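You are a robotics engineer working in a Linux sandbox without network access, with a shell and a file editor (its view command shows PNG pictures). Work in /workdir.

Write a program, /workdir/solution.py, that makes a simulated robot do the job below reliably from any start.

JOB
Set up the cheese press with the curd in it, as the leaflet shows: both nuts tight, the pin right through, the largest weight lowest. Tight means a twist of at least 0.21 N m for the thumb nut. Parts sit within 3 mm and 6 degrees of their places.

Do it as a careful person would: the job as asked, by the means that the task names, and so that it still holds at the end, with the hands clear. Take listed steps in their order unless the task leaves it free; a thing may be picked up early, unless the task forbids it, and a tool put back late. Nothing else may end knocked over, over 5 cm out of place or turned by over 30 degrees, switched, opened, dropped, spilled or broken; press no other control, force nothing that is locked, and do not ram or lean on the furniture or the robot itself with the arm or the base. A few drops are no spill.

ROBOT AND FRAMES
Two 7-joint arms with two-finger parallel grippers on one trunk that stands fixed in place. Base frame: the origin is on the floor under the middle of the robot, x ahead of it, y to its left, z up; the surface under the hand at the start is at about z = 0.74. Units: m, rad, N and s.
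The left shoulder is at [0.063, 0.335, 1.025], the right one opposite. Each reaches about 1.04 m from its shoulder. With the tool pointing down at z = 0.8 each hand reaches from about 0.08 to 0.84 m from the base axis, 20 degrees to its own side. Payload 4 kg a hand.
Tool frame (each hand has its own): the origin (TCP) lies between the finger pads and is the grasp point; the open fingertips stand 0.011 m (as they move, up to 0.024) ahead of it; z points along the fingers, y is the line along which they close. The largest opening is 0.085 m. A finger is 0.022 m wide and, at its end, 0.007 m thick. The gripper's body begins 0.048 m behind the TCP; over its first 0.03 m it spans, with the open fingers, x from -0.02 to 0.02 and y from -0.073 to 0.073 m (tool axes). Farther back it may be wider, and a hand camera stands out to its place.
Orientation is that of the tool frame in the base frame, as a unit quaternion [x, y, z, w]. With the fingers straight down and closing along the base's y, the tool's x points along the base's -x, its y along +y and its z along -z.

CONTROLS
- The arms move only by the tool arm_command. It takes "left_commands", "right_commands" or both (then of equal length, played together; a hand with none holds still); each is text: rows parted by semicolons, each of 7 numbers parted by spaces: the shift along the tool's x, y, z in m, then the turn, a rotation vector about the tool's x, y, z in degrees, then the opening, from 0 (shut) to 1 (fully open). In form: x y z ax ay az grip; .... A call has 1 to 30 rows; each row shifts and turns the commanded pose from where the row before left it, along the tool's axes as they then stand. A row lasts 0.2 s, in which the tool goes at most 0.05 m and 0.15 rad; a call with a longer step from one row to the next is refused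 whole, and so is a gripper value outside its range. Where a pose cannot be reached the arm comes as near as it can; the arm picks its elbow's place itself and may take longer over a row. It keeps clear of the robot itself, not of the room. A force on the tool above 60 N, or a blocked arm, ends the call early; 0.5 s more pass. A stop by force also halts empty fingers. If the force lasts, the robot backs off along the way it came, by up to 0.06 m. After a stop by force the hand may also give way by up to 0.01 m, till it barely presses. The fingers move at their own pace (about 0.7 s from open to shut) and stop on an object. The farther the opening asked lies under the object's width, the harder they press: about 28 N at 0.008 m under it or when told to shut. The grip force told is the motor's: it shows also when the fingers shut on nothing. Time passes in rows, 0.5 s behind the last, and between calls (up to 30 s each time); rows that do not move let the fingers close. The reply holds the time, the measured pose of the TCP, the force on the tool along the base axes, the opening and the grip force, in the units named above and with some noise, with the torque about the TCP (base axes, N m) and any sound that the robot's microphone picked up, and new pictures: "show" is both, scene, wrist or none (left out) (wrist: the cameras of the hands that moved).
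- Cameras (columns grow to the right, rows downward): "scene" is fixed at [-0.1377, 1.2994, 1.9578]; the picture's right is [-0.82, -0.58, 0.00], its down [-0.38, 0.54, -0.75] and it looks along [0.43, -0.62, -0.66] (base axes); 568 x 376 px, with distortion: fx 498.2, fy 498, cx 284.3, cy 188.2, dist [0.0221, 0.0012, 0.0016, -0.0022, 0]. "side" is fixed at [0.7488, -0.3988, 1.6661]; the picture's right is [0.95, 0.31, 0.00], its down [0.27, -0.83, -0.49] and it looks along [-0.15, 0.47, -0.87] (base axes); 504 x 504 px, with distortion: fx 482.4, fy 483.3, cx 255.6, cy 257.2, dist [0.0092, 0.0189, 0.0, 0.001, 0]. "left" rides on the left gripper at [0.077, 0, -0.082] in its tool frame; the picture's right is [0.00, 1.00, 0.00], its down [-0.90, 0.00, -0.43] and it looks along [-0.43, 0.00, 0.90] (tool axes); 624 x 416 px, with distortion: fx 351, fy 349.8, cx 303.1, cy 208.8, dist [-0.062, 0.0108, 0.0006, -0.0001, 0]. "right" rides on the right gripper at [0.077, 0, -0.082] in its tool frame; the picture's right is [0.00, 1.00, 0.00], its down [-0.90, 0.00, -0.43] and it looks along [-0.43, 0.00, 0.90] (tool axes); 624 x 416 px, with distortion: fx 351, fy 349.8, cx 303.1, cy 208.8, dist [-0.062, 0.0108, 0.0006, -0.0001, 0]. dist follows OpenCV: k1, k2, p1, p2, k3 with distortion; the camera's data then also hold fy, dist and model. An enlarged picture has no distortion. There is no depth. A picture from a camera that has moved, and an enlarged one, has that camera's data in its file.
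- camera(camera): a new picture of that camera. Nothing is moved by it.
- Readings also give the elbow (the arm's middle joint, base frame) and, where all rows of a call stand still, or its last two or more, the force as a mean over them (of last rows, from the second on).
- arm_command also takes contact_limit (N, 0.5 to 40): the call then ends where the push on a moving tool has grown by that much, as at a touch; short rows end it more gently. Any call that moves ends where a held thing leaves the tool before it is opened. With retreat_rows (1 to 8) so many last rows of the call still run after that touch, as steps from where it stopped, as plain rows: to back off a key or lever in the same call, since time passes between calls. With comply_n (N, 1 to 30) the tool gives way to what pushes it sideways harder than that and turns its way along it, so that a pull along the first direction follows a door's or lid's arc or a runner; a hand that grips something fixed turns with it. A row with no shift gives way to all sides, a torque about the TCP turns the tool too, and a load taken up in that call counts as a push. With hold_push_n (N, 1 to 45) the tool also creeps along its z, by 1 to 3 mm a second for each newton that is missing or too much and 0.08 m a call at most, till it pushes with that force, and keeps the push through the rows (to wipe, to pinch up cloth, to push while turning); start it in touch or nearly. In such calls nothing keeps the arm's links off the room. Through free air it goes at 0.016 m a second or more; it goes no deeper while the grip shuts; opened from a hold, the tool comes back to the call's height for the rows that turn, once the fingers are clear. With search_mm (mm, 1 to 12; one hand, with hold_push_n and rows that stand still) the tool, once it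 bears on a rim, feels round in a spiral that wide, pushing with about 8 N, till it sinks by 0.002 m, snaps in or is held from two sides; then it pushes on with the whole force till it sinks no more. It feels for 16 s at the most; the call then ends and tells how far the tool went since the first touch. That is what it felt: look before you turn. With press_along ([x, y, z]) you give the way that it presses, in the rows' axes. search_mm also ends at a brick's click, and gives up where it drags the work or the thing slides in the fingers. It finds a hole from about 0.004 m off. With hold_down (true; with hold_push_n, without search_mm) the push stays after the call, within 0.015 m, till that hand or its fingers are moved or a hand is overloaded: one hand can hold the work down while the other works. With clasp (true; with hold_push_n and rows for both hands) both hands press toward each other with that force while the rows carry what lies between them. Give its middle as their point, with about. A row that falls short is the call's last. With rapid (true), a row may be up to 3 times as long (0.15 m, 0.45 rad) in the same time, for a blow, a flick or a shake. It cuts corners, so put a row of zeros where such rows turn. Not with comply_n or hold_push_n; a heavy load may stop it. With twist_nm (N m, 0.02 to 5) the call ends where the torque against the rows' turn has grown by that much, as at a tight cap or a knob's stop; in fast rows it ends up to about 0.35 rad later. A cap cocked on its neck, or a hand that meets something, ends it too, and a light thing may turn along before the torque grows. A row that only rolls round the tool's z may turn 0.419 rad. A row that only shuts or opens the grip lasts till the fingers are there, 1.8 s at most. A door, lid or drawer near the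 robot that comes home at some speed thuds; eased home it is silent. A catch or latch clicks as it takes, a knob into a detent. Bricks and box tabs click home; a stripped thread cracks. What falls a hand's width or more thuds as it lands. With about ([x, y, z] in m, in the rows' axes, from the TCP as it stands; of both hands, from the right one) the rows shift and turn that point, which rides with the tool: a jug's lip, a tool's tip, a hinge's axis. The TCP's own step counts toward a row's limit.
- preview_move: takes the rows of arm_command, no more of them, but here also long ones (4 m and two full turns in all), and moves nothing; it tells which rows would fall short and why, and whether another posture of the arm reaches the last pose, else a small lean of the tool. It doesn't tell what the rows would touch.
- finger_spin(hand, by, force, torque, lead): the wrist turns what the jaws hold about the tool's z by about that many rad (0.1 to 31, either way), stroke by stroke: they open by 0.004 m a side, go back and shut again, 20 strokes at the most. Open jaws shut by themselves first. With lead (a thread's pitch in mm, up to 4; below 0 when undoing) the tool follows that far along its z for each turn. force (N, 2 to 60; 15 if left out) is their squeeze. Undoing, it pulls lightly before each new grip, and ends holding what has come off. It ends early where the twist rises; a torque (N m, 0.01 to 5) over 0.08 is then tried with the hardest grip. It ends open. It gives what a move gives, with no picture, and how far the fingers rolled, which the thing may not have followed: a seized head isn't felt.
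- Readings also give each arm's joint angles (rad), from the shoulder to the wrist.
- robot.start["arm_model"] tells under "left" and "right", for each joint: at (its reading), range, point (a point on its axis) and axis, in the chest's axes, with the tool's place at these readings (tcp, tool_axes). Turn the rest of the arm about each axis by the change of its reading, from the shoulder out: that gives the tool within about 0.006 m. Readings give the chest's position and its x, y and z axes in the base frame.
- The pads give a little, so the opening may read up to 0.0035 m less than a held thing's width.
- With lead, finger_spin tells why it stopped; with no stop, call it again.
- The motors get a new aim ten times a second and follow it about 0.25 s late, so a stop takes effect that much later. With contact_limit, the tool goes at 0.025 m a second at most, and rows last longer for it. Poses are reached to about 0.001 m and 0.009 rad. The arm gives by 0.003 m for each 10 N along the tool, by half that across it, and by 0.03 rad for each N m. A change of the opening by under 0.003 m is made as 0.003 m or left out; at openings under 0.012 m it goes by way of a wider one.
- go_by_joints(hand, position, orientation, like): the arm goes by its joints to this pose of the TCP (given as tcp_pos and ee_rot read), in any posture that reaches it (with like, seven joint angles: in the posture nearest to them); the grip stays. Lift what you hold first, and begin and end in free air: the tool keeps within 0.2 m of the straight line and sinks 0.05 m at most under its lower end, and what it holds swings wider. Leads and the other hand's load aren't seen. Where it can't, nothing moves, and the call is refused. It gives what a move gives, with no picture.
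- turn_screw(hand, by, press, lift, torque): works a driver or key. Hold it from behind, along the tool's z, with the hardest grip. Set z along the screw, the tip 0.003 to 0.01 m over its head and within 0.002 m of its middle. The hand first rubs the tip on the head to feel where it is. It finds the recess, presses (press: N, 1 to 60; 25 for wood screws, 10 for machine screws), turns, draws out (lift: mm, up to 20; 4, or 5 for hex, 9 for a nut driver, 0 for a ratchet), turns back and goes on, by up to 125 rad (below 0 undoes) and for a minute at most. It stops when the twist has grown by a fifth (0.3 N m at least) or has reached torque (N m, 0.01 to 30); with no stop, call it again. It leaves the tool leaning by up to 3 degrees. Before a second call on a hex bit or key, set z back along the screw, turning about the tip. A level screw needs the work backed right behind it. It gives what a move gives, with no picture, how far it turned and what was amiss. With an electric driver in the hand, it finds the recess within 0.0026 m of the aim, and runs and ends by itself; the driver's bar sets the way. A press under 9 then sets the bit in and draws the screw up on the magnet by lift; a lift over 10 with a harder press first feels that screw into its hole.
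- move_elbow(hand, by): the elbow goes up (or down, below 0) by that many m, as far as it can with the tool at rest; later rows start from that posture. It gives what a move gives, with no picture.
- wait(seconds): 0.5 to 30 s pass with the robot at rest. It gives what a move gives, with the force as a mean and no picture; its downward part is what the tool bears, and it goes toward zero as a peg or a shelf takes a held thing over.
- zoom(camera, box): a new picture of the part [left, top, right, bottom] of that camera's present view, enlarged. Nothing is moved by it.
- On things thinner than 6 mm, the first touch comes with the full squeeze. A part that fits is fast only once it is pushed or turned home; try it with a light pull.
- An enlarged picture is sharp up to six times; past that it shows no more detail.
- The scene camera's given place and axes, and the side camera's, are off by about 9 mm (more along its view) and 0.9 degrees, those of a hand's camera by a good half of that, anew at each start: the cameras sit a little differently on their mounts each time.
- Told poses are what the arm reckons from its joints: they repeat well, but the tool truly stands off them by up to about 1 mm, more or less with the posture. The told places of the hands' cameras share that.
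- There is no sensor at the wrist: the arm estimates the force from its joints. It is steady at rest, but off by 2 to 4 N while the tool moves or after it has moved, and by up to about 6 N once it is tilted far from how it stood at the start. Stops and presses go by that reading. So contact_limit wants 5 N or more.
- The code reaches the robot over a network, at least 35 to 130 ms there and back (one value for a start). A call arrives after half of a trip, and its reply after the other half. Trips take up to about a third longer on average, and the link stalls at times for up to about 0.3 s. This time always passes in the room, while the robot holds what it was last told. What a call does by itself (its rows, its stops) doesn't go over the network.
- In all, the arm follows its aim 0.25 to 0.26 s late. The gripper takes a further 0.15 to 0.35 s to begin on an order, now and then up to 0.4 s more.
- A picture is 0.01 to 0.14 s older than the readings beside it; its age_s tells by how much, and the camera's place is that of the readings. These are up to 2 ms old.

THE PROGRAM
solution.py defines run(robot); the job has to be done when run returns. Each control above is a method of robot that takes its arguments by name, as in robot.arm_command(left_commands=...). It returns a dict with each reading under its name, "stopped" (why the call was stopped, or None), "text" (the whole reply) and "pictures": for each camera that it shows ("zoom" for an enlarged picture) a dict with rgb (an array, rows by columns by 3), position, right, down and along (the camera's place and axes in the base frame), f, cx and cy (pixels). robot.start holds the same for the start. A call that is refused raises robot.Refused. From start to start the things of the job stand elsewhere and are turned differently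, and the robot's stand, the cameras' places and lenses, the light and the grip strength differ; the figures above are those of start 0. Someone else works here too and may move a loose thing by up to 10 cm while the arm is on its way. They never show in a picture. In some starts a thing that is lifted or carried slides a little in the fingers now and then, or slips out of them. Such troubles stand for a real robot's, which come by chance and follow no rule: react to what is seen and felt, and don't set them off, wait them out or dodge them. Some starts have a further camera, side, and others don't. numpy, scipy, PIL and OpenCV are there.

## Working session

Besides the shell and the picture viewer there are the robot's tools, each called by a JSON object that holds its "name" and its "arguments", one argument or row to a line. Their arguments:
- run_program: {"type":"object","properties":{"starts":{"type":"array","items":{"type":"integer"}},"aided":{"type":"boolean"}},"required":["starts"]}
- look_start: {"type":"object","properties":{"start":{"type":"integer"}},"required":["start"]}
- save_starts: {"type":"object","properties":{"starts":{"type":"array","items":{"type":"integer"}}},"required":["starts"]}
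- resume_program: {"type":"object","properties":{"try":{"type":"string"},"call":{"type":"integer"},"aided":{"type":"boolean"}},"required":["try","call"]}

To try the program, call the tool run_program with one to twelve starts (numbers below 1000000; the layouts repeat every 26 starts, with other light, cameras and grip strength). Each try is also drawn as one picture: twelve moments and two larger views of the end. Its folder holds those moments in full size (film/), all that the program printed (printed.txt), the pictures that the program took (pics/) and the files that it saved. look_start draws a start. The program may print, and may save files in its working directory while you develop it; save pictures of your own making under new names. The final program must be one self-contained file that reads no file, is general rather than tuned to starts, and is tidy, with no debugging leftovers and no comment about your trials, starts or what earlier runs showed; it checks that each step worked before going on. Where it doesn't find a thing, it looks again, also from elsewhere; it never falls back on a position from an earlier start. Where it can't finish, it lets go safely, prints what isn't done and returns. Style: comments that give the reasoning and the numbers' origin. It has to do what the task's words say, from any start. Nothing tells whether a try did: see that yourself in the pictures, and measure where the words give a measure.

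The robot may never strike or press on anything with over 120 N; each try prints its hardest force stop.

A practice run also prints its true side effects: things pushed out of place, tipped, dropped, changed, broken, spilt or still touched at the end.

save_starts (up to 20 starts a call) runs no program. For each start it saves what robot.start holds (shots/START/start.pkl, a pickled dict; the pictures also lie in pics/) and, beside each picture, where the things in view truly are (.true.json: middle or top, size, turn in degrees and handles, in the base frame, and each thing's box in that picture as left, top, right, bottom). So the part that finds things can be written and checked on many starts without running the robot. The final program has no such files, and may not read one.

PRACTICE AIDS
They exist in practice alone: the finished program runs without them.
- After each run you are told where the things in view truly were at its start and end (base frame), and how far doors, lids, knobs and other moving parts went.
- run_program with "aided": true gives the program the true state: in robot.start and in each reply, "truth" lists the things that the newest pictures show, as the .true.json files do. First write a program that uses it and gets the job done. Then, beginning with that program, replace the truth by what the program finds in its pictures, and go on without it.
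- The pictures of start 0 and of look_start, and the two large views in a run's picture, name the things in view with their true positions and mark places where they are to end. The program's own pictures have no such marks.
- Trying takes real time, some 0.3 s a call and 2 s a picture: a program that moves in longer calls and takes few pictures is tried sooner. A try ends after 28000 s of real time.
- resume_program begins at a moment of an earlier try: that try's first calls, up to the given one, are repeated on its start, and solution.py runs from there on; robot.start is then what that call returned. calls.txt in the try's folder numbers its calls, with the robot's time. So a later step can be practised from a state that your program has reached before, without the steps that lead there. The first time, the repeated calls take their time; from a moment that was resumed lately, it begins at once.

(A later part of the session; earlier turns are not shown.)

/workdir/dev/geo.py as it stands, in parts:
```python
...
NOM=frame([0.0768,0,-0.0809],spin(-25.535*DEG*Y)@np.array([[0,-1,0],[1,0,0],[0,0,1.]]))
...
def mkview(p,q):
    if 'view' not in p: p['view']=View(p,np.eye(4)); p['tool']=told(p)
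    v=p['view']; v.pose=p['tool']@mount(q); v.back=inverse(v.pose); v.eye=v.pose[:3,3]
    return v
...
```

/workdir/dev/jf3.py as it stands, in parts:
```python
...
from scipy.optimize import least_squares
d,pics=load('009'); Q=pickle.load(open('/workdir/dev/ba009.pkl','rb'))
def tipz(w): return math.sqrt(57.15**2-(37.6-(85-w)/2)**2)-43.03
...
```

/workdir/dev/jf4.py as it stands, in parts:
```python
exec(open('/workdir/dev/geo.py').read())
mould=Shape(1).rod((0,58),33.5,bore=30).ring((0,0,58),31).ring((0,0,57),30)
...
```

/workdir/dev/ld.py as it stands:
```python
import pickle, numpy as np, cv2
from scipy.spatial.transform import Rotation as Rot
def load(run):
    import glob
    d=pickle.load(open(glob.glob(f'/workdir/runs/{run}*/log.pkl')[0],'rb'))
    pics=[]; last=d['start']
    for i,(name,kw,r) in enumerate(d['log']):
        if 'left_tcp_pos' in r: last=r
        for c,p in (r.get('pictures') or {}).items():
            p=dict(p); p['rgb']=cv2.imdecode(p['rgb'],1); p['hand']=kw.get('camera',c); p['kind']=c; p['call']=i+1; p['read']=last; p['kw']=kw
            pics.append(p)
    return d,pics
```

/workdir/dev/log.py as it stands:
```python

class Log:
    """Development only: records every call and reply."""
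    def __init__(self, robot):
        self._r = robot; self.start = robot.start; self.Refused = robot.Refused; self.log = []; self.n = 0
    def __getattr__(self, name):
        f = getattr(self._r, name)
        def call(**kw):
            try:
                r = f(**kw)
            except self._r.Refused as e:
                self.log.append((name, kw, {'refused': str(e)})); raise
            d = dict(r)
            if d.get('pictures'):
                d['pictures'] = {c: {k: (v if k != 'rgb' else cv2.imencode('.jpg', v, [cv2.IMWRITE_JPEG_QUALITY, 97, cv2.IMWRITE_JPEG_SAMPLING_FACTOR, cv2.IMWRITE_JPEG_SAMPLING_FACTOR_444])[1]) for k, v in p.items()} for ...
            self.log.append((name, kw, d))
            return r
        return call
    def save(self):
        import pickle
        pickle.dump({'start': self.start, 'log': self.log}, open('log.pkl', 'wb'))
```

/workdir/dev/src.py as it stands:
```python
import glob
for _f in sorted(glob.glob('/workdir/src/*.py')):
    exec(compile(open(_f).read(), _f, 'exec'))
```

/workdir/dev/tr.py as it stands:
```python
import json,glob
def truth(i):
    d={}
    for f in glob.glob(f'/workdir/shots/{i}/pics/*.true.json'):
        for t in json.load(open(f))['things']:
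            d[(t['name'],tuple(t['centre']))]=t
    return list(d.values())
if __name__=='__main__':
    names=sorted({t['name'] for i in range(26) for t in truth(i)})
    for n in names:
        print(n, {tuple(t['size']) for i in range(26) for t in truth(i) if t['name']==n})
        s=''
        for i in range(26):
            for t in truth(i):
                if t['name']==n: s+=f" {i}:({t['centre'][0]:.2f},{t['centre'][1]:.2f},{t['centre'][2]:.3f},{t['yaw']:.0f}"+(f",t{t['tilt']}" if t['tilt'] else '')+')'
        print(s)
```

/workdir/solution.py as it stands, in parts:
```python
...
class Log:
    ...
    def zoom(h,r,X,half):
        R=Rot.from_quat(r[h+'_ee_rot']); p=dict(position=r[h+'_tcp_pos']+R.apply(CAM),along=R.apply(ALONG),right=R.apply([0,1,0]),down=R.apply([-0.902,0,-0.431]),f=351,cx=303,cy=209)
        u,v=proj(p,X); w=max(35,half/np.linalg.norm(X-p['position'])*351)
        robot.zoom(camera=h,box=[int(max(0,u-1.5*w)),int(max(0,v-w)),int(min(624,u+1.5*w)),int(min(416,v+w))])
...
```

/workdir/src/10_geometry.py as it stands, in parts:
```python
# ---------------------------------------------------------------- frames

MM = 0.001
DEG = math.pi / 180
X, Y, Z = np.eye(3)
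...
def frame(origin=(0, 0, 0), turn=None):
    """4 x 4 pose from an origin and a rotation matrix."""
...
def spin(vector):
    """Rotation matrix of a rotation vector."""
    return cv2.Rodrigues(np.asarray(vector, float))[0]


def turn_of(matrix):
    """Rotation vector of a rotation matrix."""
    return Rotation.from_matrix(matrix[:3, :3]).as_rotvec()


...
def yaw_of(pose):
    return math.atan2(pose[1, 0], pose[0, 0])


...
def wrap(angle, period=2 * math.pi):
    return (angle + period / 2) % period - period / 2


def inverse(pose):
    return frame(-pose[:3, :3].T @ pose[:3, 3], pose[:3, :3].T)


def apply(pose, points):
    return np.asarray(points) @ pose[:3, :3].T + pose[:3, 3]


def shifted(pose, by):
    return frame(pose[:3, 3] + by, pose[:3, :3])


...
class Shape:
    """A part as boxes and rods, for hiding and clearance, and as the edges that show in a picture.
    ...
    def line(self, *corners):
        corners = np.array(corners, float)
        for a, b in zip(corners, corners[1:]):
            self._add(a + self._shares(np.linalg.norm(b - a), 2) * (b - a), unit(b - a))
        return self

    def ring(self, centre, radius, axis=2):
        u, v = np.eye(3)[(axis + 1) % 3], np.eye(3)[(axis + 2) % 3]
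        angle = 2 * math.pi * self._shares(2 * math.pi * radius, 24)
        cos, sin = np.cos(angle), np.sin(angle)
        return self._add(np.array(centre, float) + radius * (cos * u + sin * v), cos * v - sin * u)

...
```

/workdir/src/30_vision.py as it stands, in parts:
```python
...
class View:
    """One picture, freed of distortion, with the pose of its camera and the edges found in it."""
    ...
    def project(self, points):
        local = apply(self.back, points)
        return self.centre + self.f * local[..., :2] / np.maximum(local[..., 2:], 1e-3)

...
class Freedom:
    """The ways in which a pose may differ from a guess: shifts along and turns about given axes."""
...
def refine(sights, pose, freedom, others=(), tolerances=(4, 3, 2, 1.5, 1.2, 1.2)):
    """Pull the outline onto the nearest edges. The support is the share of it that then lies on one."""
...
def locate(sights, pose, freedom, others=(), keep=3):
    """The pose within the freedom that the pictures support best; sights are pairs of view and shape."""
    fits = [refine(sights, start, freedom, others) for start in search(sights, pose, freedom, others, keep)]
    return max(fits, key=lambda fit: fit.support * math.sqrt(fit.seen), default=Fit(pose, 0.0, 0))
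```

View /workdir/dev/v.png

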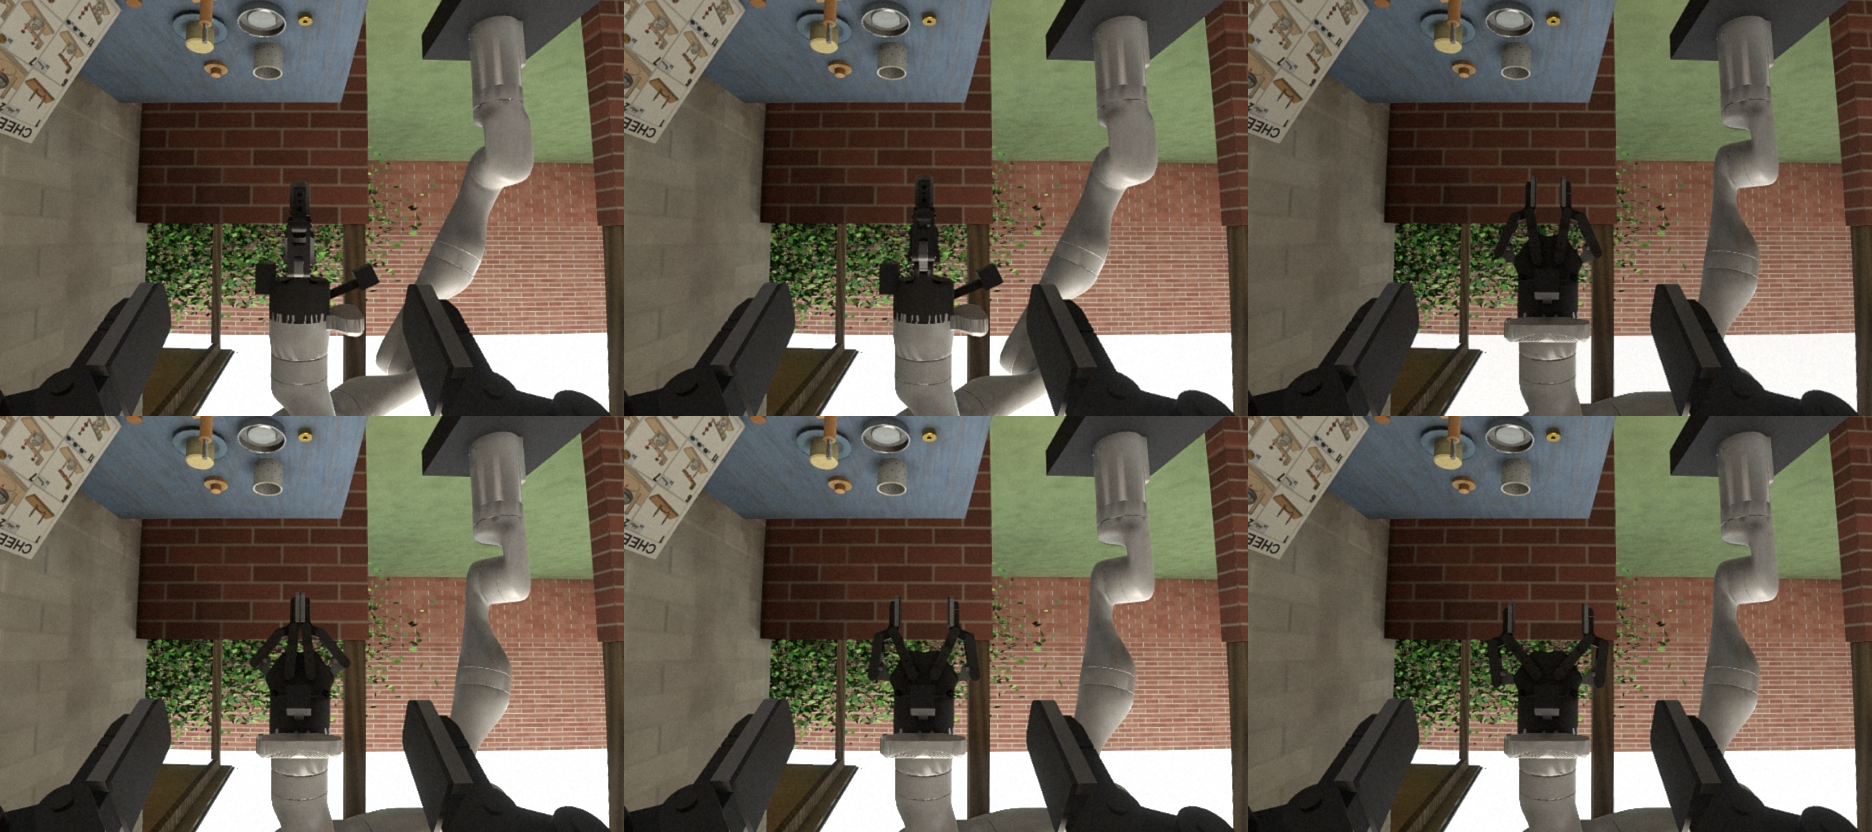

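```bash
cd /workdir; cat > /tmp/a.py <<'E'
exec(open('/workdir/dev/geo.py').read())
d,pics=load('009'); Q=pickle.load(open('/workdir/dev/ba009.pkl','rb'))
ims=[]
for i,ax in ((119,0),(121,1),(120,1),(122,1),(123,1)):
    p=pics[i]; v=mkview(p,Q['right']); r=p['read']
    T=frame(r['left_tcp_pos'],Rotation.from_quat(r['left_ee_rot']).as_matrix())
    sc=3; W=(-60,110) if ax==0 else (-5,85); H=(-200,35)
    a,b=np.meshgrid(np.arange(W[0]*sc,W[1]*sc)/sc,np.arange(H[0]*sc,H[1]*sc)/sc)
    P=np.zeros(a.shape+(3,)); P[...,ax]=a*MM; P[...,2]=b*MM
    px=v.project(apply(T,P)).astype(np.float32)
    im=cv2.remap(v.rgb[:,:,::-1],px[...,0],px[...,1],cv2.INTER_CUBIC)
    im=(255*(im/255.)**0.55).astype(np.uint8)
    for x in range(-60,111,20):
        if W[0]<=x<W[1]: cv2.line(im,((x-W[0])*sc,0),((x-W[0])*sc,im.shape[0]),(0,255,255),1); cv2.putText(im,str(x),((x-W[0])*sc+2,12),0,.4,(0,0,255))
    for z in range(-200,35,20):
        cv2.line(im,(0,(z-H[0])*sc),(im.shape[1],(z-H[0])*sc),(0,255,255),1); cv2.putText(im,str(z),(0,(z-H[0])*sc-2),0,.4,(0,0,255))
    ims.append(im)
cv2.imwrite('dev/v.png',np.hstack(ims))
E
python /tmp/a.py
```

```text
(no output)
```

View /workdir/dev/v.png

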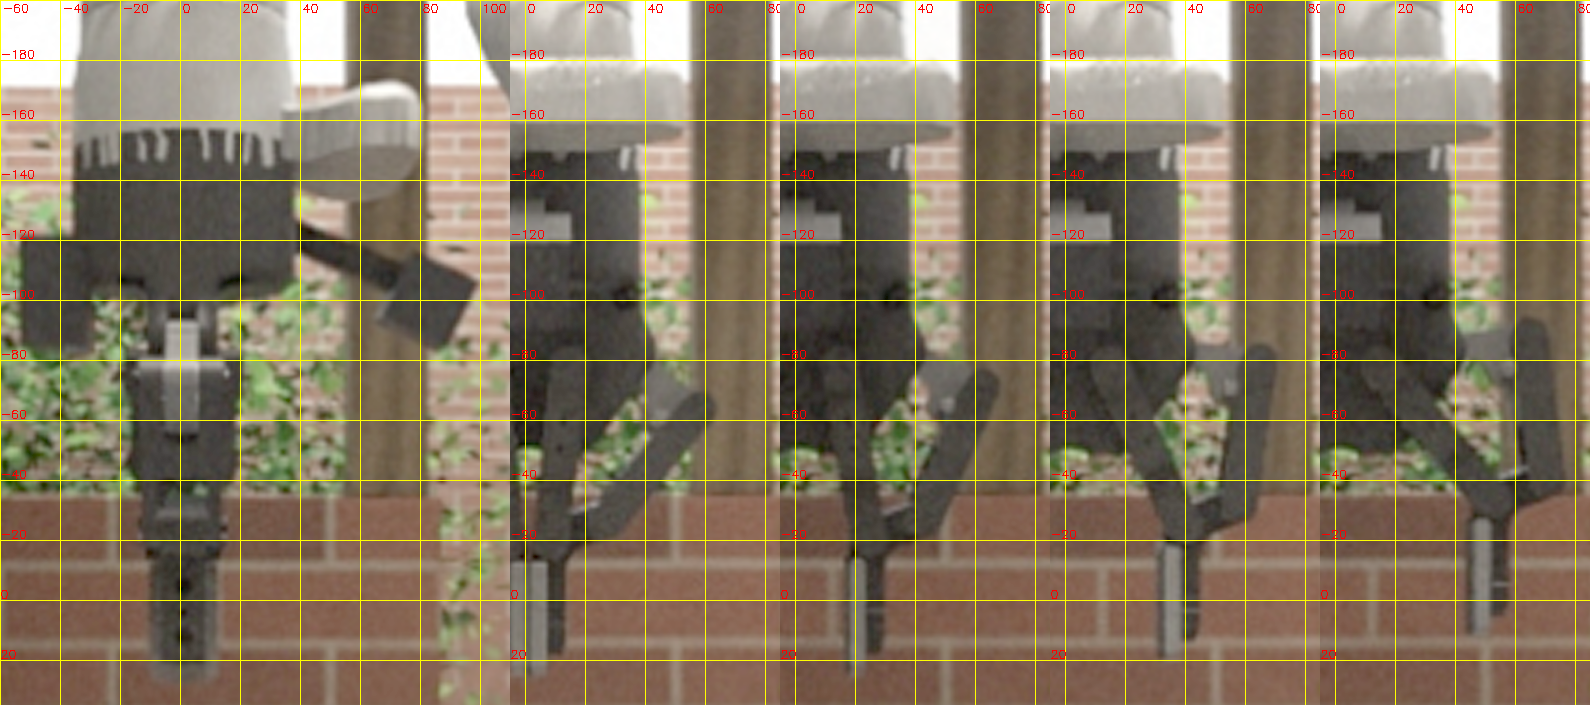

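```bash
cd /workdir
python - <<'E'
import pickle
d=pickle.load(open('dev/jfL.pkl','rb'))
def show(x,dep=0):
    if isinstance(x,dict):
        for k,v in x.items():
            if isinstance(v,dict): print(k,{a:(round(float(b),2) if isinstance(b,(int,float)) or getattr(b,'shape',1)==() else '..') for a,b in v.items()})
            else: print(k,type(v))
    elif isinstance(x,(list,tuple)) and dep<1:
        for v in x: show(v,dep+1)
show(d)
import sys; sys.path.insert(0,'dev')
from tr import truth
print(sorted({t['name'] for i in range(26) for t in truth(i)}))
print([t for t in truth(0) if 'holder' in t['name'] or 'saucer' in t['name']])
E
cat dev/mont.py
```

```text
9 <class 'numpy.ndarray'>
15 <class 'numpy.ndarray'>
21 <class 'numpy.ndarray'>
27 <class 'numpy.ndarray'>
32 <class 'numpy.ndarray'>
37 <class 'numpy.ndarray'>
10 <class 'numpy.ndarray'>
16 <class 'numpy.ndarray'>
22 <class 'numpy.ndarray'>
33 <class 'numpy.ndarray'>
38 <class 'numpy.ndarray'>
11 <class 'numpy.ndarray'>
17 <class 'numpy.ndarray'>
23 <class 'numpy.ndarray'>
29 <class 'numpy.ndarray'>
39 <class 'numpy.ndarray'>
18 <class 'numpy.ndarray'>
24 <class 'numpy.ndarray'>
40 <class 'numpy.ndarray'>
43 <class 'numpy.ndarray'>
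44 <class 'numpy.ndarray'>
45 <class 'numpy.ndarray'>
46 <class 'numpy.ndarray'>
49 <class 'numpy.ndarray'>
50 <class 'numpy.ndarray'>
51 <class 'numpy.ndarray'>
52 <class 'numpy.ndarray'>
55 <class 'numpy.ndarray'>
56 <class 'numpy.ndarray'>
57 <class 'numpy.ndarray'>
58 <class 'numpy.ndarray'>
53 <class 'numpy.ndarray'>
59 <class 'numpy.ndarray'>
61 <class 'numpy.ndarray'>
62 <class 'numpy.ndarray'>
63 <class 'numpy.ndarray'>
67 <class 'numpy.ndarray'>
68 <class 'numpy.ndarray'>
69 <class 'numpy.ndarray'>
73 <class 'numpy.ndarray'>
74 <class 'numpy.ndarray'>
75 <class 'numpy.ndarray'>
79 <class 'numpy.ndarray'>
80 <class 'numpy.ndarray'>
81 <class 'numpy.ndarray'>
64 <class 'numpy.ndarray'>
65 <class 'numpy.ndarray'>
70 <class 'numpy.ndarray'>
71 <class 'numpy.ndarray'>
76 <class 'numpy.ndarray'>
77 <class 'numpy.ndarray'>
82 <class 'numpy.ndarray'>
83 <class 'numpy.ndarray'>
13 <class 'numpy.ndarray'>
19 <class 'numpy.ndarray'>
25 <class 'numpy.ndarray'>
30 <class 'numpy.ndarray'>
35 <class 'numpy.ndarray'>
41 <class 'numpy.ndarray'>
dish <class 'tuple'>
mould <class 'tuple'>
curd <class 'tuple'>
foll <class 'tuple'>
base <class 'tuple'>
plunger <class 'tuple'>
rail <class 'tuple'>
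arm <class 'tuple'>
nut <class 'tuple'>
['cheese mould', 'cheese press base', 'curd saucer', 'head rail', 'large iron weight', 'middle iron weight', 'pin holder', 'pivot pin', 'press arm', 'press plunger', 'round of curd', 'small iron weight', 'thumb nut', 'whey dish', 'wooden follower']
[{'name': 'pin holder', 'centre': [0.815, -0.115, 0.753], 'size': [0.1, 0.056, 0.026], 'yaw': -56.0, 'tilt': 0, 'foot_top_z': [0.74, 0.766], 'box': [-24, 307, 5, 349]}, {'name': 'curd saucer', 'centre': [0.816, 0.409, 0.747], 'size': [0.11, 0.11, 0.014], 'yaw': -92.0, 'tilt': 0, 'foot_top_z': [0.74, 0.754], 'box': [301, 311, 386, 368]}]
import pickle, numpy as np, cv2, sys
def load(i): return pickle.load(open(f'/workdir/shots/{i}/start.pkl','rb'))
if __name__=='__main__':
    for g in range(0,26,6):
        rows=[]
        ims=[]
        for i in range(g,min(26,g+6)):
            s=load(i)
            im=np.hstack([s['pictures']['right']['rgb'],s['pictures']['left']['rgb']])
            im=cv2.resize(im,None,fx=0.75,fy=0.75,interpolation=cv2.INTER_AREA).copy()
            cv2.putText(im,str(i),(5,25),0,0.9,(255,255,0),2)
            ims.append(im)
        while len(ims)<6: ims.append(np.zeros_like(ims[0]))
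        m=np.vstack([np.hstack(ims[k:k+2]) for k in range(0,6,2)])
        cv2.imwrite(f'/workdir/dev/m{g}.png',m[:,:,::-1])
    for i in range(26):
        s=load(i); print(i,list(s['pictures']),s['left_tcp_pos'],s['right_tcp_pos'],s['chest position'],[ (p['rgb'].shape,p['f']) for p in s['pictures'].values()])
```

```bash
cd /workdir; cat > /tmp/a.py <<'E'
import sys; sys.path.insert(0,'/workdir/dev')
import numpy as np,pickle
from tr import truth
S={'L':np.array([.06,.33,1.025]),'R':np.array([.06,-.33,1.025])}
def st(h,p,z): return np.linalg.norm(np.r_[p,z+.3095]-S[h])
print('stretch (max .735): dish low/high | rail pick, place | arm pick, place | nut far')
for i in range(26):
    T={t['name']:t for t in truth(i)}
    b=T['cheese press base']; a=np.radians(b['yaw']); e=np.array([np.cos(a),np.sin(a)]); n=np.array([-e[1],e[0]]); c=np.array(b['centre'][:2])-.02*e
    if n[0]<0: n=-n
    def at(t,off):
        a=np.radians(t['yaw']); return np.array(t['centre'][:2])+off*np.array([np.cos(a),np.sin(a)])
    o=f"{i:2d} ({c[0]:.2f},{c[1]:.2f},{b['yaw']:.0f}) dish {st('L',c-.046*n,.79):.3f} {st('L',c-.046*n,.935):.3f}"
    for nm,t,off,x,z in (('rail',T['head rail'],-.0275,-.055,.92),('arm',T['press arm'],-.04,-.03,.94)):
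        o+=f' | {nm} '+' '.join(f"{h} {st(h,at(t,off),.79):.2f} {st(h,c+x*e,z):.3f}" for h in 'LR')
    o+=' | nuts '+' '.join(f"{h} {st(h,c-.064*e,.915):.3f} {st(h,c+.064*e,.915):.3f}" for h in 'LR')
    o+=f" | peg R {st('R',c+.15*e,.99):.3f}"
    print(o)
E
python /tmp/a.py
```

```text
stretch (max .735): dish low/high | rail pick, place | arm pick, place | nut far
 0 (0.74,0.18,-66) dish 0.659 0.691 | rail L 0.45 0.692 R 0.77 0.887 | arm L 0.54 0.711 R 0.74 0.885 | nuts L 0.685 0.758 R 0.888 0.860 | peg R 0.872
 1 (0.69,0.03,-89) dish 0.665 0.696 | rail L 0.52 0.709 R 0.63 0.783 | arm L 0.62 0.724 R 0.64 0.776 | nuts L 0.704 0.759 R 0.787 0.728 | peg R 0.724
 2 (0.69,0.06,-92) dish 0.645 0.678 | rail L 0.53 0.696 R 0.59 0.795 | arm L 0.59 0.710 R 0.66 0.786 | nuts L 0.692 0.737 R 0.799 0.731 | peg R 0.720
 3 (0.72,0.13,-103) dish 0.652 0.684 | rail L 0.52 0.722 R 0.64 0.874 | arm L 0.56 0.728 R 0.70 0.860 | nuts L 0.721 0.729 R 0.879 0.787 | peg R 0.756
 4 (0.66,0.13,-85) dish 0.597 0.631 | rail L 0.39 0.648 R 0.63 0.819 | arm L 0.54 0.662 R 0.62 0.810 | nuts L 0.644 0.691 R 0.823 0.756 | peg R 0.745
 5 (0.65,0.03,-86) dish 0.625 0.658 | rail L 0.49 0.665 R 0.58 0.745 | arm L 0.57 0.683 R 0.60 0.738 | nuts L 0.660 0.723 R 0.748 0.691 | peg R 0.691
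 6 (0.68,0.12,-92) dish 0.617 0.651 | rail L 0.47 0.674 R 0.71 0.825 | arm L 0.56 0.686 R 0.70 0.815 | nuts L 0.671 0.707 R 0.829 0.754 | peg R 0.736
 7 (0.71,0.02,90) dish 0.682 0.713 | rail L 0.52 0.772 R 0.53 0.740 | arm L 0.53 0.766 R 0.63 0.756 | nuts L 0.775 0.722 R 0.735 0.793 | peg R 0.862
 8 (0.74,0.13,-90) dish 0.671 0.702 | rail L 0.57 0.727 R 0.51 0.881 | arm L 0.60 0.738 R 0.76 0.871 | nuts L 0.724 0.758 R 0.885 0.815 | peg R 0.799
 9 (0.68,0.15,-81) dish 0.610 0.644 | rail L 0.40 0.658 R 0.75 0.840 | arm L 0.49 0.673 R 0.69 0.832 | nuts L 0.654 0.705 R 0.843 0.784 | peg R 0.777
10 (0.74,0.12,-83) dish 0.674 0.705 | rail L 0.44 0.721 R 0.69 0.867 | arm L 0.55 0.735 R 0.71 0.861 | nuts L 0.716 0.766 R 0.871 0.815 | peg R 0.810
11 (0.62,-0.02,-90) dish 0.627 0.660 | rail L 0.41 0.666 R 0.51 0.699 | arm L 0.55 0.683 R 0.59 0.692 | nuts L 0.660 0.725 R 0.702 0.643 | peg R 0.644
12 (0.67,0.05,-94) dish 0.628 0.661 | rail L 0.39 0.681 R 0.72 0.779 | arm L 0.55 0.694 R 0.64 0.769 | nuts L 0.677 0.719 R 0.783 0.710 | peg R 0.697
13 (0.74,0.13,-89) dish 0.671 0.702 | rail L 0.51 0.726 R 0.69 0.882 | arm L 0.60 0.738 R 0.75 0.873 | nuts L 0.723 0.759 R 0.886 0.818 | peg R 0.803
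14 (0.64,0.14,-94) dish 0.568 0.604 | rail L 0.40 0.631 R 0.69 0.810 | arm L 0.51 0.642 R 0.67 0.798 | nuts L 0.628 0.657 R 0.815 0.731 | peg R 0.707
15 (0.60,0.08,-82) dish 0.563 0.599 | rail L 0.45 0.604 R 0.55 0.741 | arm L 0.49 0.622 R 0.60 0.734 | nuts L 0.599 0.663 R 0.744 0.684 | peg R 0.682
16 (0.60,-0.02,-88) dish 0.607 0.641 | rail L 0.60 0.643 R 0.40 0.680 | arm L 0.54 0.662 R 0.54 0.674 | nuts L 0.637 0.707 R 0.683 0.626 | peg R 0.628
17 (0.73,-0.04,-82) dish 0.727 0.756 | rail L 0.50 0.756 R 0.62 0.772 | arm L 0.65 0.775 R 0.63 0.769 | nuts L 0.750 0.824 R 0.773 0.740 | peg R 0.753
18 (0.59,-0.04,-92) dish 0.615 0.649 | rail L 0.44 0.654 R 0.49 0.671 | arm L 0.51 0.672 R 0.51 0.664 | nuts L 0.648 0.714 R 0.674 0.613 | peg R 0.613
19 (0.59,0.09,-89) dish 0.547 0.585 | rail L 0.43 0.598 R 0.57 0.739 | arm L 0.49 0.614 R 0.60 0.729 | nuts L 0.593 0.645 R 0.743 0.669 | peg R 0.657
20 (0.74,0.10,-85) dish 0.678 0.709 | rail L 0.55 0.724 R 0.55 0.851 | arm L 0.60 0.739 R 0.69 0.844 | nuts L 0.720 0.770 R 0.854 0.797 | peg R 0.792
21 (0.72,0.13,-98) dish 0.653 0.685 | rail L 0.49 0.717 R 0.68 0.869 | arm L 0.57 0.725 R 0.72 0.857 | nuts L 0.715 0.734 R 0.874 0.790 | peg R 0.764
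22 (0.71,0.12,-62) dish 0.653 0.685 | rail L 0.44 0.674 R 0.73 0.824 | arm L 0.52 0.696 R 0.71 0.825 | nuts L 0.666 0.754 R 0.825 0.810 | peg R 0.833
23 (0.64,-0.03,-82) dish 0.656 0.688 | rail L 0.49 0.684 R 0.47 0.705 | arm L 0.54 0.704 R 0.55 0.702 | nuts L 0.677 0.756 R 0.707 0.667 | peg R 0.680
24 (0.74,-0.01,101) dish 0.727 0.755 | rail L 0.54 0.819 R 0.62 0.766 | arm L 0.62 0.809 R 0.66 0.776 | nuts L 0.824 0.748 R 0.763 0.793 | peg R 0.845
25 (0.63,0.10,-86) dish 0.580 0.616 | rail L 0.44 0.629 R 0.57 0.778 | arm L 0.50 0.645 R 0.66 0.770 | nuts L 0.625 0.677 R 0.782 0.715 | peg R 0.705
```

```bash
cd /workdir; cat > src/20_parts.py <<'E'
# ---------------------------------------------------------------- parts

# All sizes are in millimetres, measured on close pictures of the parts. Each part's frame has z up
# from its underside as it stands in the finished press.

TABLE = 0.74


def base_shape():
    """Origin under the recess; the long end, over which the weights hang, is +x."""
    shape = Shape(2).box((-140, 180), (-60, 60), (0, 20)).ring((0, 0, 20), 49.5).ring((0, 0, 18.5), 48)
    for x in (-64, 64):
        shape.rod((20, 115), 9, at=(x, 0)).rod((115, 145), 4, at=(x, 0), bevel=(None, 0.5))
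    return shape


def rail_shape():
    """Origin under the plunger's hole; the fork is at -x."""
    end, back, front, slot, floor = -137, -129.2, -105.3, 6.75, 40.2
    shape = Shape().box((end, 82), (-16, 16), (0, 14), edges=False)
    shape.box((end, front), (-16, 16), (0, floor), edges=False).box((end, back), (-16, 16), (0, 65), edges=False)
    for side in (-1, 1):
        y, inner = side * 16, side * slot
        shape.box((end, front), (inner, y), (0, 65), edges=False)
        shape.line((end, y, 0), (82, y, 0), (82, y, 14), (front, y, 14), (front, y, 65), (end, y, 65), (end, y, 0))
        shape.line((front, y, 65), (front, inner, 65), (back, inner, 65), (back, 0, 65))
        shape.line((front, inner, 65), (front, inner, floor), (front, 0, floor))
        shape.ring((side * 64, 0, 14), 5.77).ring((-117.3, y, 53), 4.76, axis=1)
    for x, z in ((end, 0), (end, 65), (82, 0), (82, 14), (front, 14)):
        shape.line((x, -16, z), (x, 16, z))
    return shape.ring((0, 0, 14), 7.8)


def arm_shape():
    """Origin under the eye; it tapers toward the pan with its peg at +x."""
    shape = Shape().box((-11.5, 13), (-6, 6), (0, 24), edges=False).box((13, 267.5), (-6, 6), (0, 12), edges=False)
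    for share in (0.125, 0.375, 0.625, 0.875):
        shape.box((13, 13 + 223 * share), (-6, 6), (0, 24 - 12 * share), edges=False)
    for y in (-6, 6):
        shape.line((250, y, 0), (-11.5, y, 0), (-11.5, y, 24), (13, y, 24), (236, y, 12), (250, y, 12))
        shape.ring((0, y, 12), 4.77, axis=1)
    for z in (0, 24):
        shape.line((-11.5, -6, z), (-11.5, 6, z))
    return shape.rod((0, 12), 18, at=(267.5, 0)).rod((12, 58), 4, at=(267.5, 0), bevel=(None, 1.5))


def polygon(sides, radius, phase=0.0):
    angles = (np.arange(sides + 1) + phase) * 2 * math.pi / sides
    return list(zip(radius * np.cos(angles), radius * np.sin(angles)))


def pin_shape():
    """Origin where the shaft leaves the eight-sided head; the shaft points along z."""
    shape = Shape(0.8).rod((0, 38), 3, bevel=(None, None)).rod((-18, 0), 7.5, edges=False).ring((0, 0, 42), 1.5)
    corners = polygon(8, 7.5 / math.cos(math.pi / 8), 0.5)
    for z in (-18, 0):
        shape.line(*[(x, y, z) for x, y in corners])
    for x, y in corners[:-1]:
        shape.line((x, y, -18), (x, y, 0))
    return shape


def nut_shape():
    """A twelve-sided head on a collar; its corners stand only 0.5 mm over its flats, so it is drawn round."""
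    shape = Shape(0.8).rod((4.8, 14), 13.7, bore=4.4, bevel=(0, 0.8)).rod((0, 4.8), 8, bore=4.4, edges=False)
    return shape.ring((0, 0, 14), 4.9)


def weight_shape(radius):
    return Shape(1).rod((0, 12), radius, bore=4.75, bevel=(1.2, 1.2)).ring((0, 0, 12), 6.25).ring((0, 0, 10.5), 4.75)


SHAPES = {
    "base": base_shape(),
    "dish": (Shape(1).rod((0, 18), 47, bore=44.4).ring((0, 0, 18), 44.4)
             .rod((4, 9), 29.3, bevel=(0, 2.2)).rod((0, 4), 44.4, edges=False)),
    "mould": Shape(1).rod((0, 58), 33.5, bore=30).ring((0, 0, 58), 31).ring((0, 0, 57), 30),
    "curd": Shape(1).rod((0, 42), 28, bevel=(None, 3)),
    "follower": Shape(1).rod((0, 12), 29, bevel=(None, 0)).rod((12, 28), 13, bevel=(0, 1)),
    "rail": rail_shape(),
    "first nut": nut_shape(),
    "second nut": nut_shape(),
    "plunger": Shape(1).rod((0, 48), 6, bevel=(None, None)).rod((48, 62), 12, bevel=(0, 1)),
    "arm": arm_shape(),
    "pin": pin_shape(),
    "large weight": weight_shape(27),
    "middle weight": weight_shape(22.5),
    "small weight": weight_shape(18.5),
}
E
cat > src/40_hand.py <<'E'
# ---------------------------------------------------------------- hands

OPEN = 85 * MM
UPPER_ARM, FOREARM, WRIST = 0.421, 0.314, 0.31  # from the arm model; WRIST is from the wrist's centre to the TCP
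LONGEST_STRETCH = 0.724  # shoulder to wrist; 11 mm short of the straight arm
LARGEST_BEND = 112 * DEG  # the wrist bends 117 degrees
LARGEST_ROLL = 160 * DEG  # the last joint turns 175 degrees either way


class Trouble(Exception):
    """A step did not go as it should."""


def fingertip(width):
    """How far the fingertips stand ahead of the TCP: the pads swing on links of 57 mm."""
    return math.sqrt((57.15 * MM) ** 2 - (width / 2 - 4.9 * MM) ** 2) - 32.5 * MM


@functools.lru_cache(maxsize=None)
def hand_shape(opening, margin=0):
    """The hand in its tool frame at an opening in mm, as the other hand's camera shows it.

    The margin thickens all but the pads, whose place is known best.
    """
    shape = Shape(5)
    half, tip = opening / 2, fingertip(opening * MM) / MM

    def block(xs, ys, zs):
        shape.box(*((min(span) - margin, max(span) + margin) for span in (xs, ys, zs)))

    # The linkage widens from just behind the pad to its knuckle.
    heel, knuckle = np.array([half + 32, tip - 40]), np.array([63 + opening / 7.5, -58 - opening / 4])
    for side in (-1, 1):
        shape.box((-11, 11), (side * half, side * (half + 7.5)), (tip - 38, tip))
        shape.box((-8, 8), (side * (half + 7), side * (half + 13.5)), (tip - 38, tip - 5))
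        block((-14, 14), (side * (half + margin), side * (half + 22)), (tip - 50, tip - 34))
        for k in range(3):
            z = (heel + (knuckle - heel) * k / 3)[1]
            y = max((heel + (knuckle - heel) * (k + 1) / 3)[0], heel[0])
            block((-19, 19), (side * (half * (2 - k) / 3 + margin), side * y), (-100, z))
    block((-30, 30), (-42, 42), (-100, -48))  # palm
    block((-38, 38), (-38, 38), (-200, -100))  # wrist
    block((-54, -30), (-20, 20), (-122, -83))  # plug
    block((38, 99), (-16, 16), (-124, -83))  # camera on its stalk
    block((34, 77), (-48, 48), (-171, -137))  # bar on the wrist
    return shape


def pad_edges():
    """The edges of the open pads that the hand's own camera sees sharply (mm, tool frame)."""
    shape = Shape(0.5)
    for side in (-1, 1):
        def at(x, y, z):
            return x, side * (42.55 + y), 10 + z

        shape.box((-11, 11), (side * 42.55, side * 49.55), (-27, 7), edges=False)
        for y in (0.98, 6.05):
            shape.line(at(12.1, y, -36), at(12.1, y, -5))
        shape.line(at(12.1, 1.5, -37.8), at(12.1, 7, -37.8)).line(at(9.5, 1.5, -0.66), at(9.5, 7, -0.66))
        shape.line(at(-11, 0, -35), at(-11, 0, -5)).line(at(-7, -0.13, 0), at(7, -0.13, 0))
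    return shape


def pointing(along, heading):
    """Orientation of a tool along a direction: leaned there from straight down with its x at a heading."""
    axis = np.cross(-Z, along)
    lean = spin(axis * math.atan2(np.linalg.norm(axis), -along[2]) / max(np.linalg.norm(axis), 1e-9))
    return lean @ spin(Z * heading) @ np.diag([1.0, -1.0, -1.0])


def camera_pose(picture):
    u, _, vt = np.linalg.svd(np.c_[picture["right"], picture["down"], picture["along"]])
    return frame(picture["position"], u @ vt)


class Hand:
    """One arm with its gripper and its camera."""

    def __init__(self, robot, side):
        self.robot, self.side = robot, side
        self.note(robot.start)
        model = robot.start["arm_model"][side]
        chest = frame(robot.start["chest position"], np.array(robot.start["chest axes"]).T)
        self.shoulder = apply(chest, [*model["point"][0][:2], model["point"][1][2]])
        self.roll_sign = np.sign(np.dot(model["axis"][6], model["tool_axes"][2]))
        self.lens = robot.start["pictures"][side]
        self.told_mount = inverse(self.pose) @ camera_pose(self.lens)
        self.mount = self.told_mount
        self.opening = self.width  # what the fingers were last told

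    def note(self, reply):
        def reading(name):
            return np.array(reply[f"{self.side}_{name}"], float)

        self.reply = reply
        self.pose = frame(reading("tcp_pos"), Rotation.from_quat(reading("ee_rot")).as_matrix())
        self.force, self.torque = reading("ft_force"), reading("wrist_torque")
        self.width, self.squeeze = float(reading("gripper_width")), float(reading("grasp_force"))
        self.joints = reading("joint angles")

    # ------------------------------------------------------------ reach

    def posture(self, pose):
        """Stretch, bend of the wrist and roll that a tool pose asks of this arm with its elbow up.

        The roll is zero with the camera on the side away from the shoulder.
        """
        along = pose[:3, 2]
        reach = pose[:3, 3] - WRIST * along - self.shoulder
        stretch, heading = np.linalg.norm(reach), math.atan2(reach[1], reach[0])
        corner = (FOREARM ** 2 + stretch ** 2 - UPPER_ARM ** 2) / (2 * FOREARM * stretch)
        slope = math.asin(reach[2] / stretch) - math.acos(min(1.0, max(-1.0, corner)))
        forearm = spin(Z * heading) @ [math.cos(slope), 0, math.sin(slope)]
        return stretch, math.acos(forearm @ along), yaw_of(pointing(along, heading).T @ pose[:3, :3])

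    def strain(self, pose):
        """What a pose costs this arm; infinite where it is out of reach."""
        stretch, bend, roll = self.posture(pose)
        if not 0.27 < stretch < LONGEST_STRETCH or bend > LARGEST_BEND or abs(roll) > LARGEST_ROLL:
            return math.inf
        return (max(stretch - 0.69, 0) / 0.02) ** 2 + (max(abs(roll) - 120 * DEG, 0) / (30 * DEG)) ** 2

    def between(self, start, goal):
        """The tool's pose at a share of the way; it swings round the side on which the last joint can follow."""
        change = goal[:3, :3] @ start[:3, :3].T
        swing = math.atan2(change[1, 0] - change[0, 1], change[0, 0] + change[1, 1])
        if abs(swing) > 20 * DEG:
            joint = self.roll_sign * self.joints[6]
            roll = self.posture(start)[2]
            if gap(start, self.pose) < 0.3 and abs(roll) > 130 * DEG:
                roll = joint + wrap(roll - joint)
            headings = [math.atan2(*(pose[:3, 3] - WRIST * pose[:3, 2] - self.shoulder)[1::-1]) for pose in (start, goal)]
            expected = headings[1] - headings[0] - (self.posture(goal)[2] - roll)
            swing = expected + wrap(swing - expected)
        rest = turn_of(start[:3, :3].T @ spin(-Z * swing) @ goal[:3, :3])

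        def at(share):
            return frame(start[:3, 3] + share * (goal[:3, 3] - start[:3, 3]),
                         spin(Z * swing * share) @ start[:3, :3] @ spin(rest * share))

        return at, abs(swing) + np.linalg.norm(rest)

    # ------------------------------------------------------------ moves

    def play(self, poses, **options):
        """Send a row for each pose; tell why the robot stopped, if it did."""
        rows, last = [], self.pose
        for pose in poses:
            step, last = inverse(last) @ pose, pose
            rows.append(" ".join(f"{v:.5f}" for v in (*step[:3, 3], *turn_of(step) / DEG, self.opening / OPEN)))
        for first in range(0, len(rows), 30):
            self.note(self.robot.arm_command(**{f"{self.side}_commands": "; ".join(rows[first:first + 30])}, **options))
            if self.reply["stopped"]:
                break
        return self.reply["stopped"]

    def move(self, *goals, step=0.04, **options):
        """Go through poses in rows of at most step; a last still row lets the lagging arm catch up."""
        poses = [self.pose]
        for goal in goals:
            at, angle = self.between(poses[-1], goal)
            count = math.ceil(max(gap(poses[-1], goal) / step, angle / 0.14, 1))
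            poses += [at((k + 1) / count) for k in range(count)]
        return self.play(poses[1:] + poses[-1:], **options)

    def grip(self, opening):
        """A row that only moves the fingers lasts until they are there."""
        self.opening = min(max(opening, 0), OPEN)
        self.play([self.pose])

    # ------------------------------------------------------------ camera

    def view(self, picture):
        # The told axes of a picture have more digits than the tool's quaternion.
        tool = frame(self.pose[:3, 3], camera_pose(picture)[:3, :3] @ self.told_mount[:3, :3].T)
        view = View(picture, tool @ self.mount)
        view.screens.append((hand_shape(round(self.width / MM), 1), tool))
        return view

    def picture(self):
        return self.view(self.robot.camera(camera=self.side)["pictures"][self.side])

    def enlarged(self, box):
        return self.robot.zoom(camera=self.side, box=[int(v) for v in box])["pictures"]["zoom"]

    def look(self, points, margin):
        """A picture enlarged on these points and a margin round them."""
        local = apply(inverse(self.pose @ self.mount), points)
        scale = self.lens["f"] / np.maximum(local[:, 2:], 0.02)
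        pixels = [self.lens["cx"], self.lens["cy"]] + local[:, :2] * scale
        size = np.array(self.lens["rgb"].shape[1::-1])
        low, high = np.clip([(pixels - margin * scale).min(0), (pixels + margin * scale).max(0)], 0, size)
        span = size * max(((high - low) / size).max(), 1 / 6)
        corner = np.clip((low + high - span) / 2, 0, size - span)
        return self.view(self.enlarged([*corner, *(corner + span)]))

    def calibrate(self):
        """The camera sits some millimetres off its told place; the open pads in its picture show how."""
        if self.width < OPEN - MM:
            self.grip(OPEN)
        size = np.array(self.lens["rgb"].shape[1::-1] * 2)
        boxes = [(0.06, 0.615, 0.445, 1), (0.53, 0.615, 0.915, 1)]
        sights = [(View(self.enlarged(size * box), self.told_mount), pad_edges()) for box in boxes]
        fit = locate(sights, np.eye(4), Freedom(np.eye(3) * 14 * MM), keep=5)
        fit = refine(sights, fit.pose, Freedom(np.eye(3) * 2 * MM, np.eye(3) * 0.02), (), (8, 6, 4, 3, 2, 2, 1.5, 1, 1))
        if fit.support < 0.6:
            raise Trouble(f"the {self.side} camera does not show its fingers")
        self.mount = inverse(fit.pose) @ self.told_mount
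        return fit
E
cat > dev/build.sh <<'E'
#!/bin/bash
# build.sh [extra files]: concatenates src (and dev-only extras) into solution.py
cd /workdir
python - "$@" <<'P'
import sys,glob
open('solution.py','w').write('\n\n\n'.join(open(f).read().strip('\n') for f in sorted(glob.glob('src/*.py'))+sys.argv[1:]).replace('\n\n\n# ------','\n\n\n# ------')+'\n')
P
python -m py_compile solution.py && wc -l solution.py
E
chmod +x dev/build.sh
cat > dev/x_survey.py <<'E'
def run(robot):
    robot = Log(robot)
    try:
        hands = [Hand(robot, s) for s in ("left", "right")]
        for h in hands:
            f = h.calibrate(); d = inverse(h.told_mount) @ h.mount
            print(h.side, round(f.support, 2), np.round(d[:3, 3] / MM, 1), np.round(turn_of(d) / DEG, 2))
        def park(h):
            s = np.sign(h.shoulder[1])
            return frame((0.30, s * 0.56, 1.05), pointing(-Z, s * 0.3))
        for h in hands[::-1]:
            h.move(shifted(h.pose, 0.06 * Z), park(h))
            if gap(h.pose, park(h)) > 0.005: print('short', h.reply['text'][:300])
        for h in hands:
            s = np.sign(h.shoulder[1])
            for x, y in ((0.50, 0.43), (0.73, 0.43), (0.73, 0.14), (0.50, 0.14)):
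                cam = frame((x, s * y + 0.03, TABLE + 0.44), pointing(-Z, 0) @ spin(-Z * math.pi / 2).T)
                cam[:3, :3] = np.array([[0, -1, 0], [-1, 0, 0], [0, 0, -1.0]])
                goal = cam @ inverse(h.mount)
                h.move(goal)
                if gap(h.pose, goal) > 0.005: print('short', h.reply['text'][:300])
                h.picture()
            h.move(park(h))
    finally:
        robot.save()
E
dev/build.sh dev/log.py dev/x_survey.py
python - <<'E'
exec(open('/workdir/dev/geo.py').read())
class R: pass
for i in range(0,26,5):
    r=R(); r.start=pickle.load(open(f'shots/{i}/start.pkl','rb'))
    for s in ('left','right'):
        h=Hand(r,s); d=inverse(NOM)@h.told_mount; print(i,s,h.shoulder,d[:3,3]/MM,turn_of(d)/DEG,h.roll_sign,h.joints[6]/DEG,np.array(h.posture(h.pose))/[1,DEG,DEG],h.joints[5]/DEG,h.lens['f'],h.lens['rgb'].shape)
cam=frame((.5,.43,1.18),np.array([[0, -1, 0], [-1, 0, 0], [0, 0, -1.0]])); print(cam@inverse(h.mount))
E
```

```text
744 solution.py
0 left [0.06 0.33 1.02] [ 0.   -1.   -0.32] [ 0.04 -0.1  -0.02] 1.0 -150.51601278086724 [   0.56   71.9  -177.06] 79.12547150756669 351.0 (416, 624, 3)
0 right [ 0.06 -0.33  1.02] [-0.3  -0.68 -0.66] [ 0.02 -0.08 -0.04] -1.0 141.291392279261 [   0.6    77.12 -153.75] 78.89628838951435 351.0 (416, 624, 3)
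5 left [0.06 0.33 1.02] [-0.41  0.38  0.46] [0.16 0.02 0.05] 1.0 133.61375782450796 [  0.56  78.27 165.22] 88.17820467063369 351.0 (416, 624, 3)
5 right [ 0.06 -0.33  1.02] [0.09 0.67 0.21] [0.23 0.07 0.11] -1.0 142.6091952080619 [   0.56   72.4  -159.66] 75.28665428019018 351.0 (416, 624, 3)
10 left [0.06 0.33 1.02] [ 0.4  -1.21 -0.25] [ 0.07 -0.1  -0.03] 1.0 125.7069402517026 [  0.53  75.33 170.3 ] 94.82451509415124 351.0 (416, 624, 3)
10 right [ 0.06 -0.33  1.02] [-0.06 -0.59 -0.39] [ 0.09 -0.1  -0.03] -1.0 139.6871104528947 [   0.56   80.5  -152.07] 81.87566892419464 351.0 (416, 624, 3)
15 left [0.06 0.33 1.02] [0.7  0.09 0.27] [-0.02  0.04 -0.07] 1.0 -161.1730277703006 [   0.54   72.99 -175.76] 74.8855838235986 351.0 (416, 624, 3)
15 right [ 0.06 -0.33  1.02] [0.68 0.33 0.11] [-0.08  0.04 -0.15] -1.0 142.20812475147034 [   0.57   74.7  -159.24] 77.57848546071347 351.0 (416, 624, 3)
20 left [0.06 0.33 1.02] [ 0.75 -0.32  0.34] [0.06 0.04 0.01] 1.0 152.406773504799 [  0.54  83.   157.53] 83.19347185299553 351.0 (416, 624, 3)
20 right [ 0.06 -0.33  1.02] [ 0.7  -0.41 -0.31] [0.06 0.05 0.1 ] -1.0 141.52057539731334 [   0.55   71.69 -162.03] 75.80231629580791 351.0 (416, 624, 3)
25 left [0.06 0.33 1.02] [-0.25  0.82  0.84] [ 0.02 -0.    0.06] 1.0 149.88575920622336 [  0.51  67.2  169.44] 70.41651302157818 351.0 (416, 624, 3)
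25 right [ 0.06 -0.33  1.02] [0.22 0.72 0.35] [-0.03 -0.1   0.09] -1.0 141.9216458539049 [   0.59   77.06 -158.22] 79.92761242074984 351.0 (416, 624, 3)
[[ 0.9   0.    0.43  0.47]
 [ 0.   -1.   -0.    0.43]
 [ 0.43  0.   -0.9   1.07]
 [ 0.    0.    0.    1.  ]]
```

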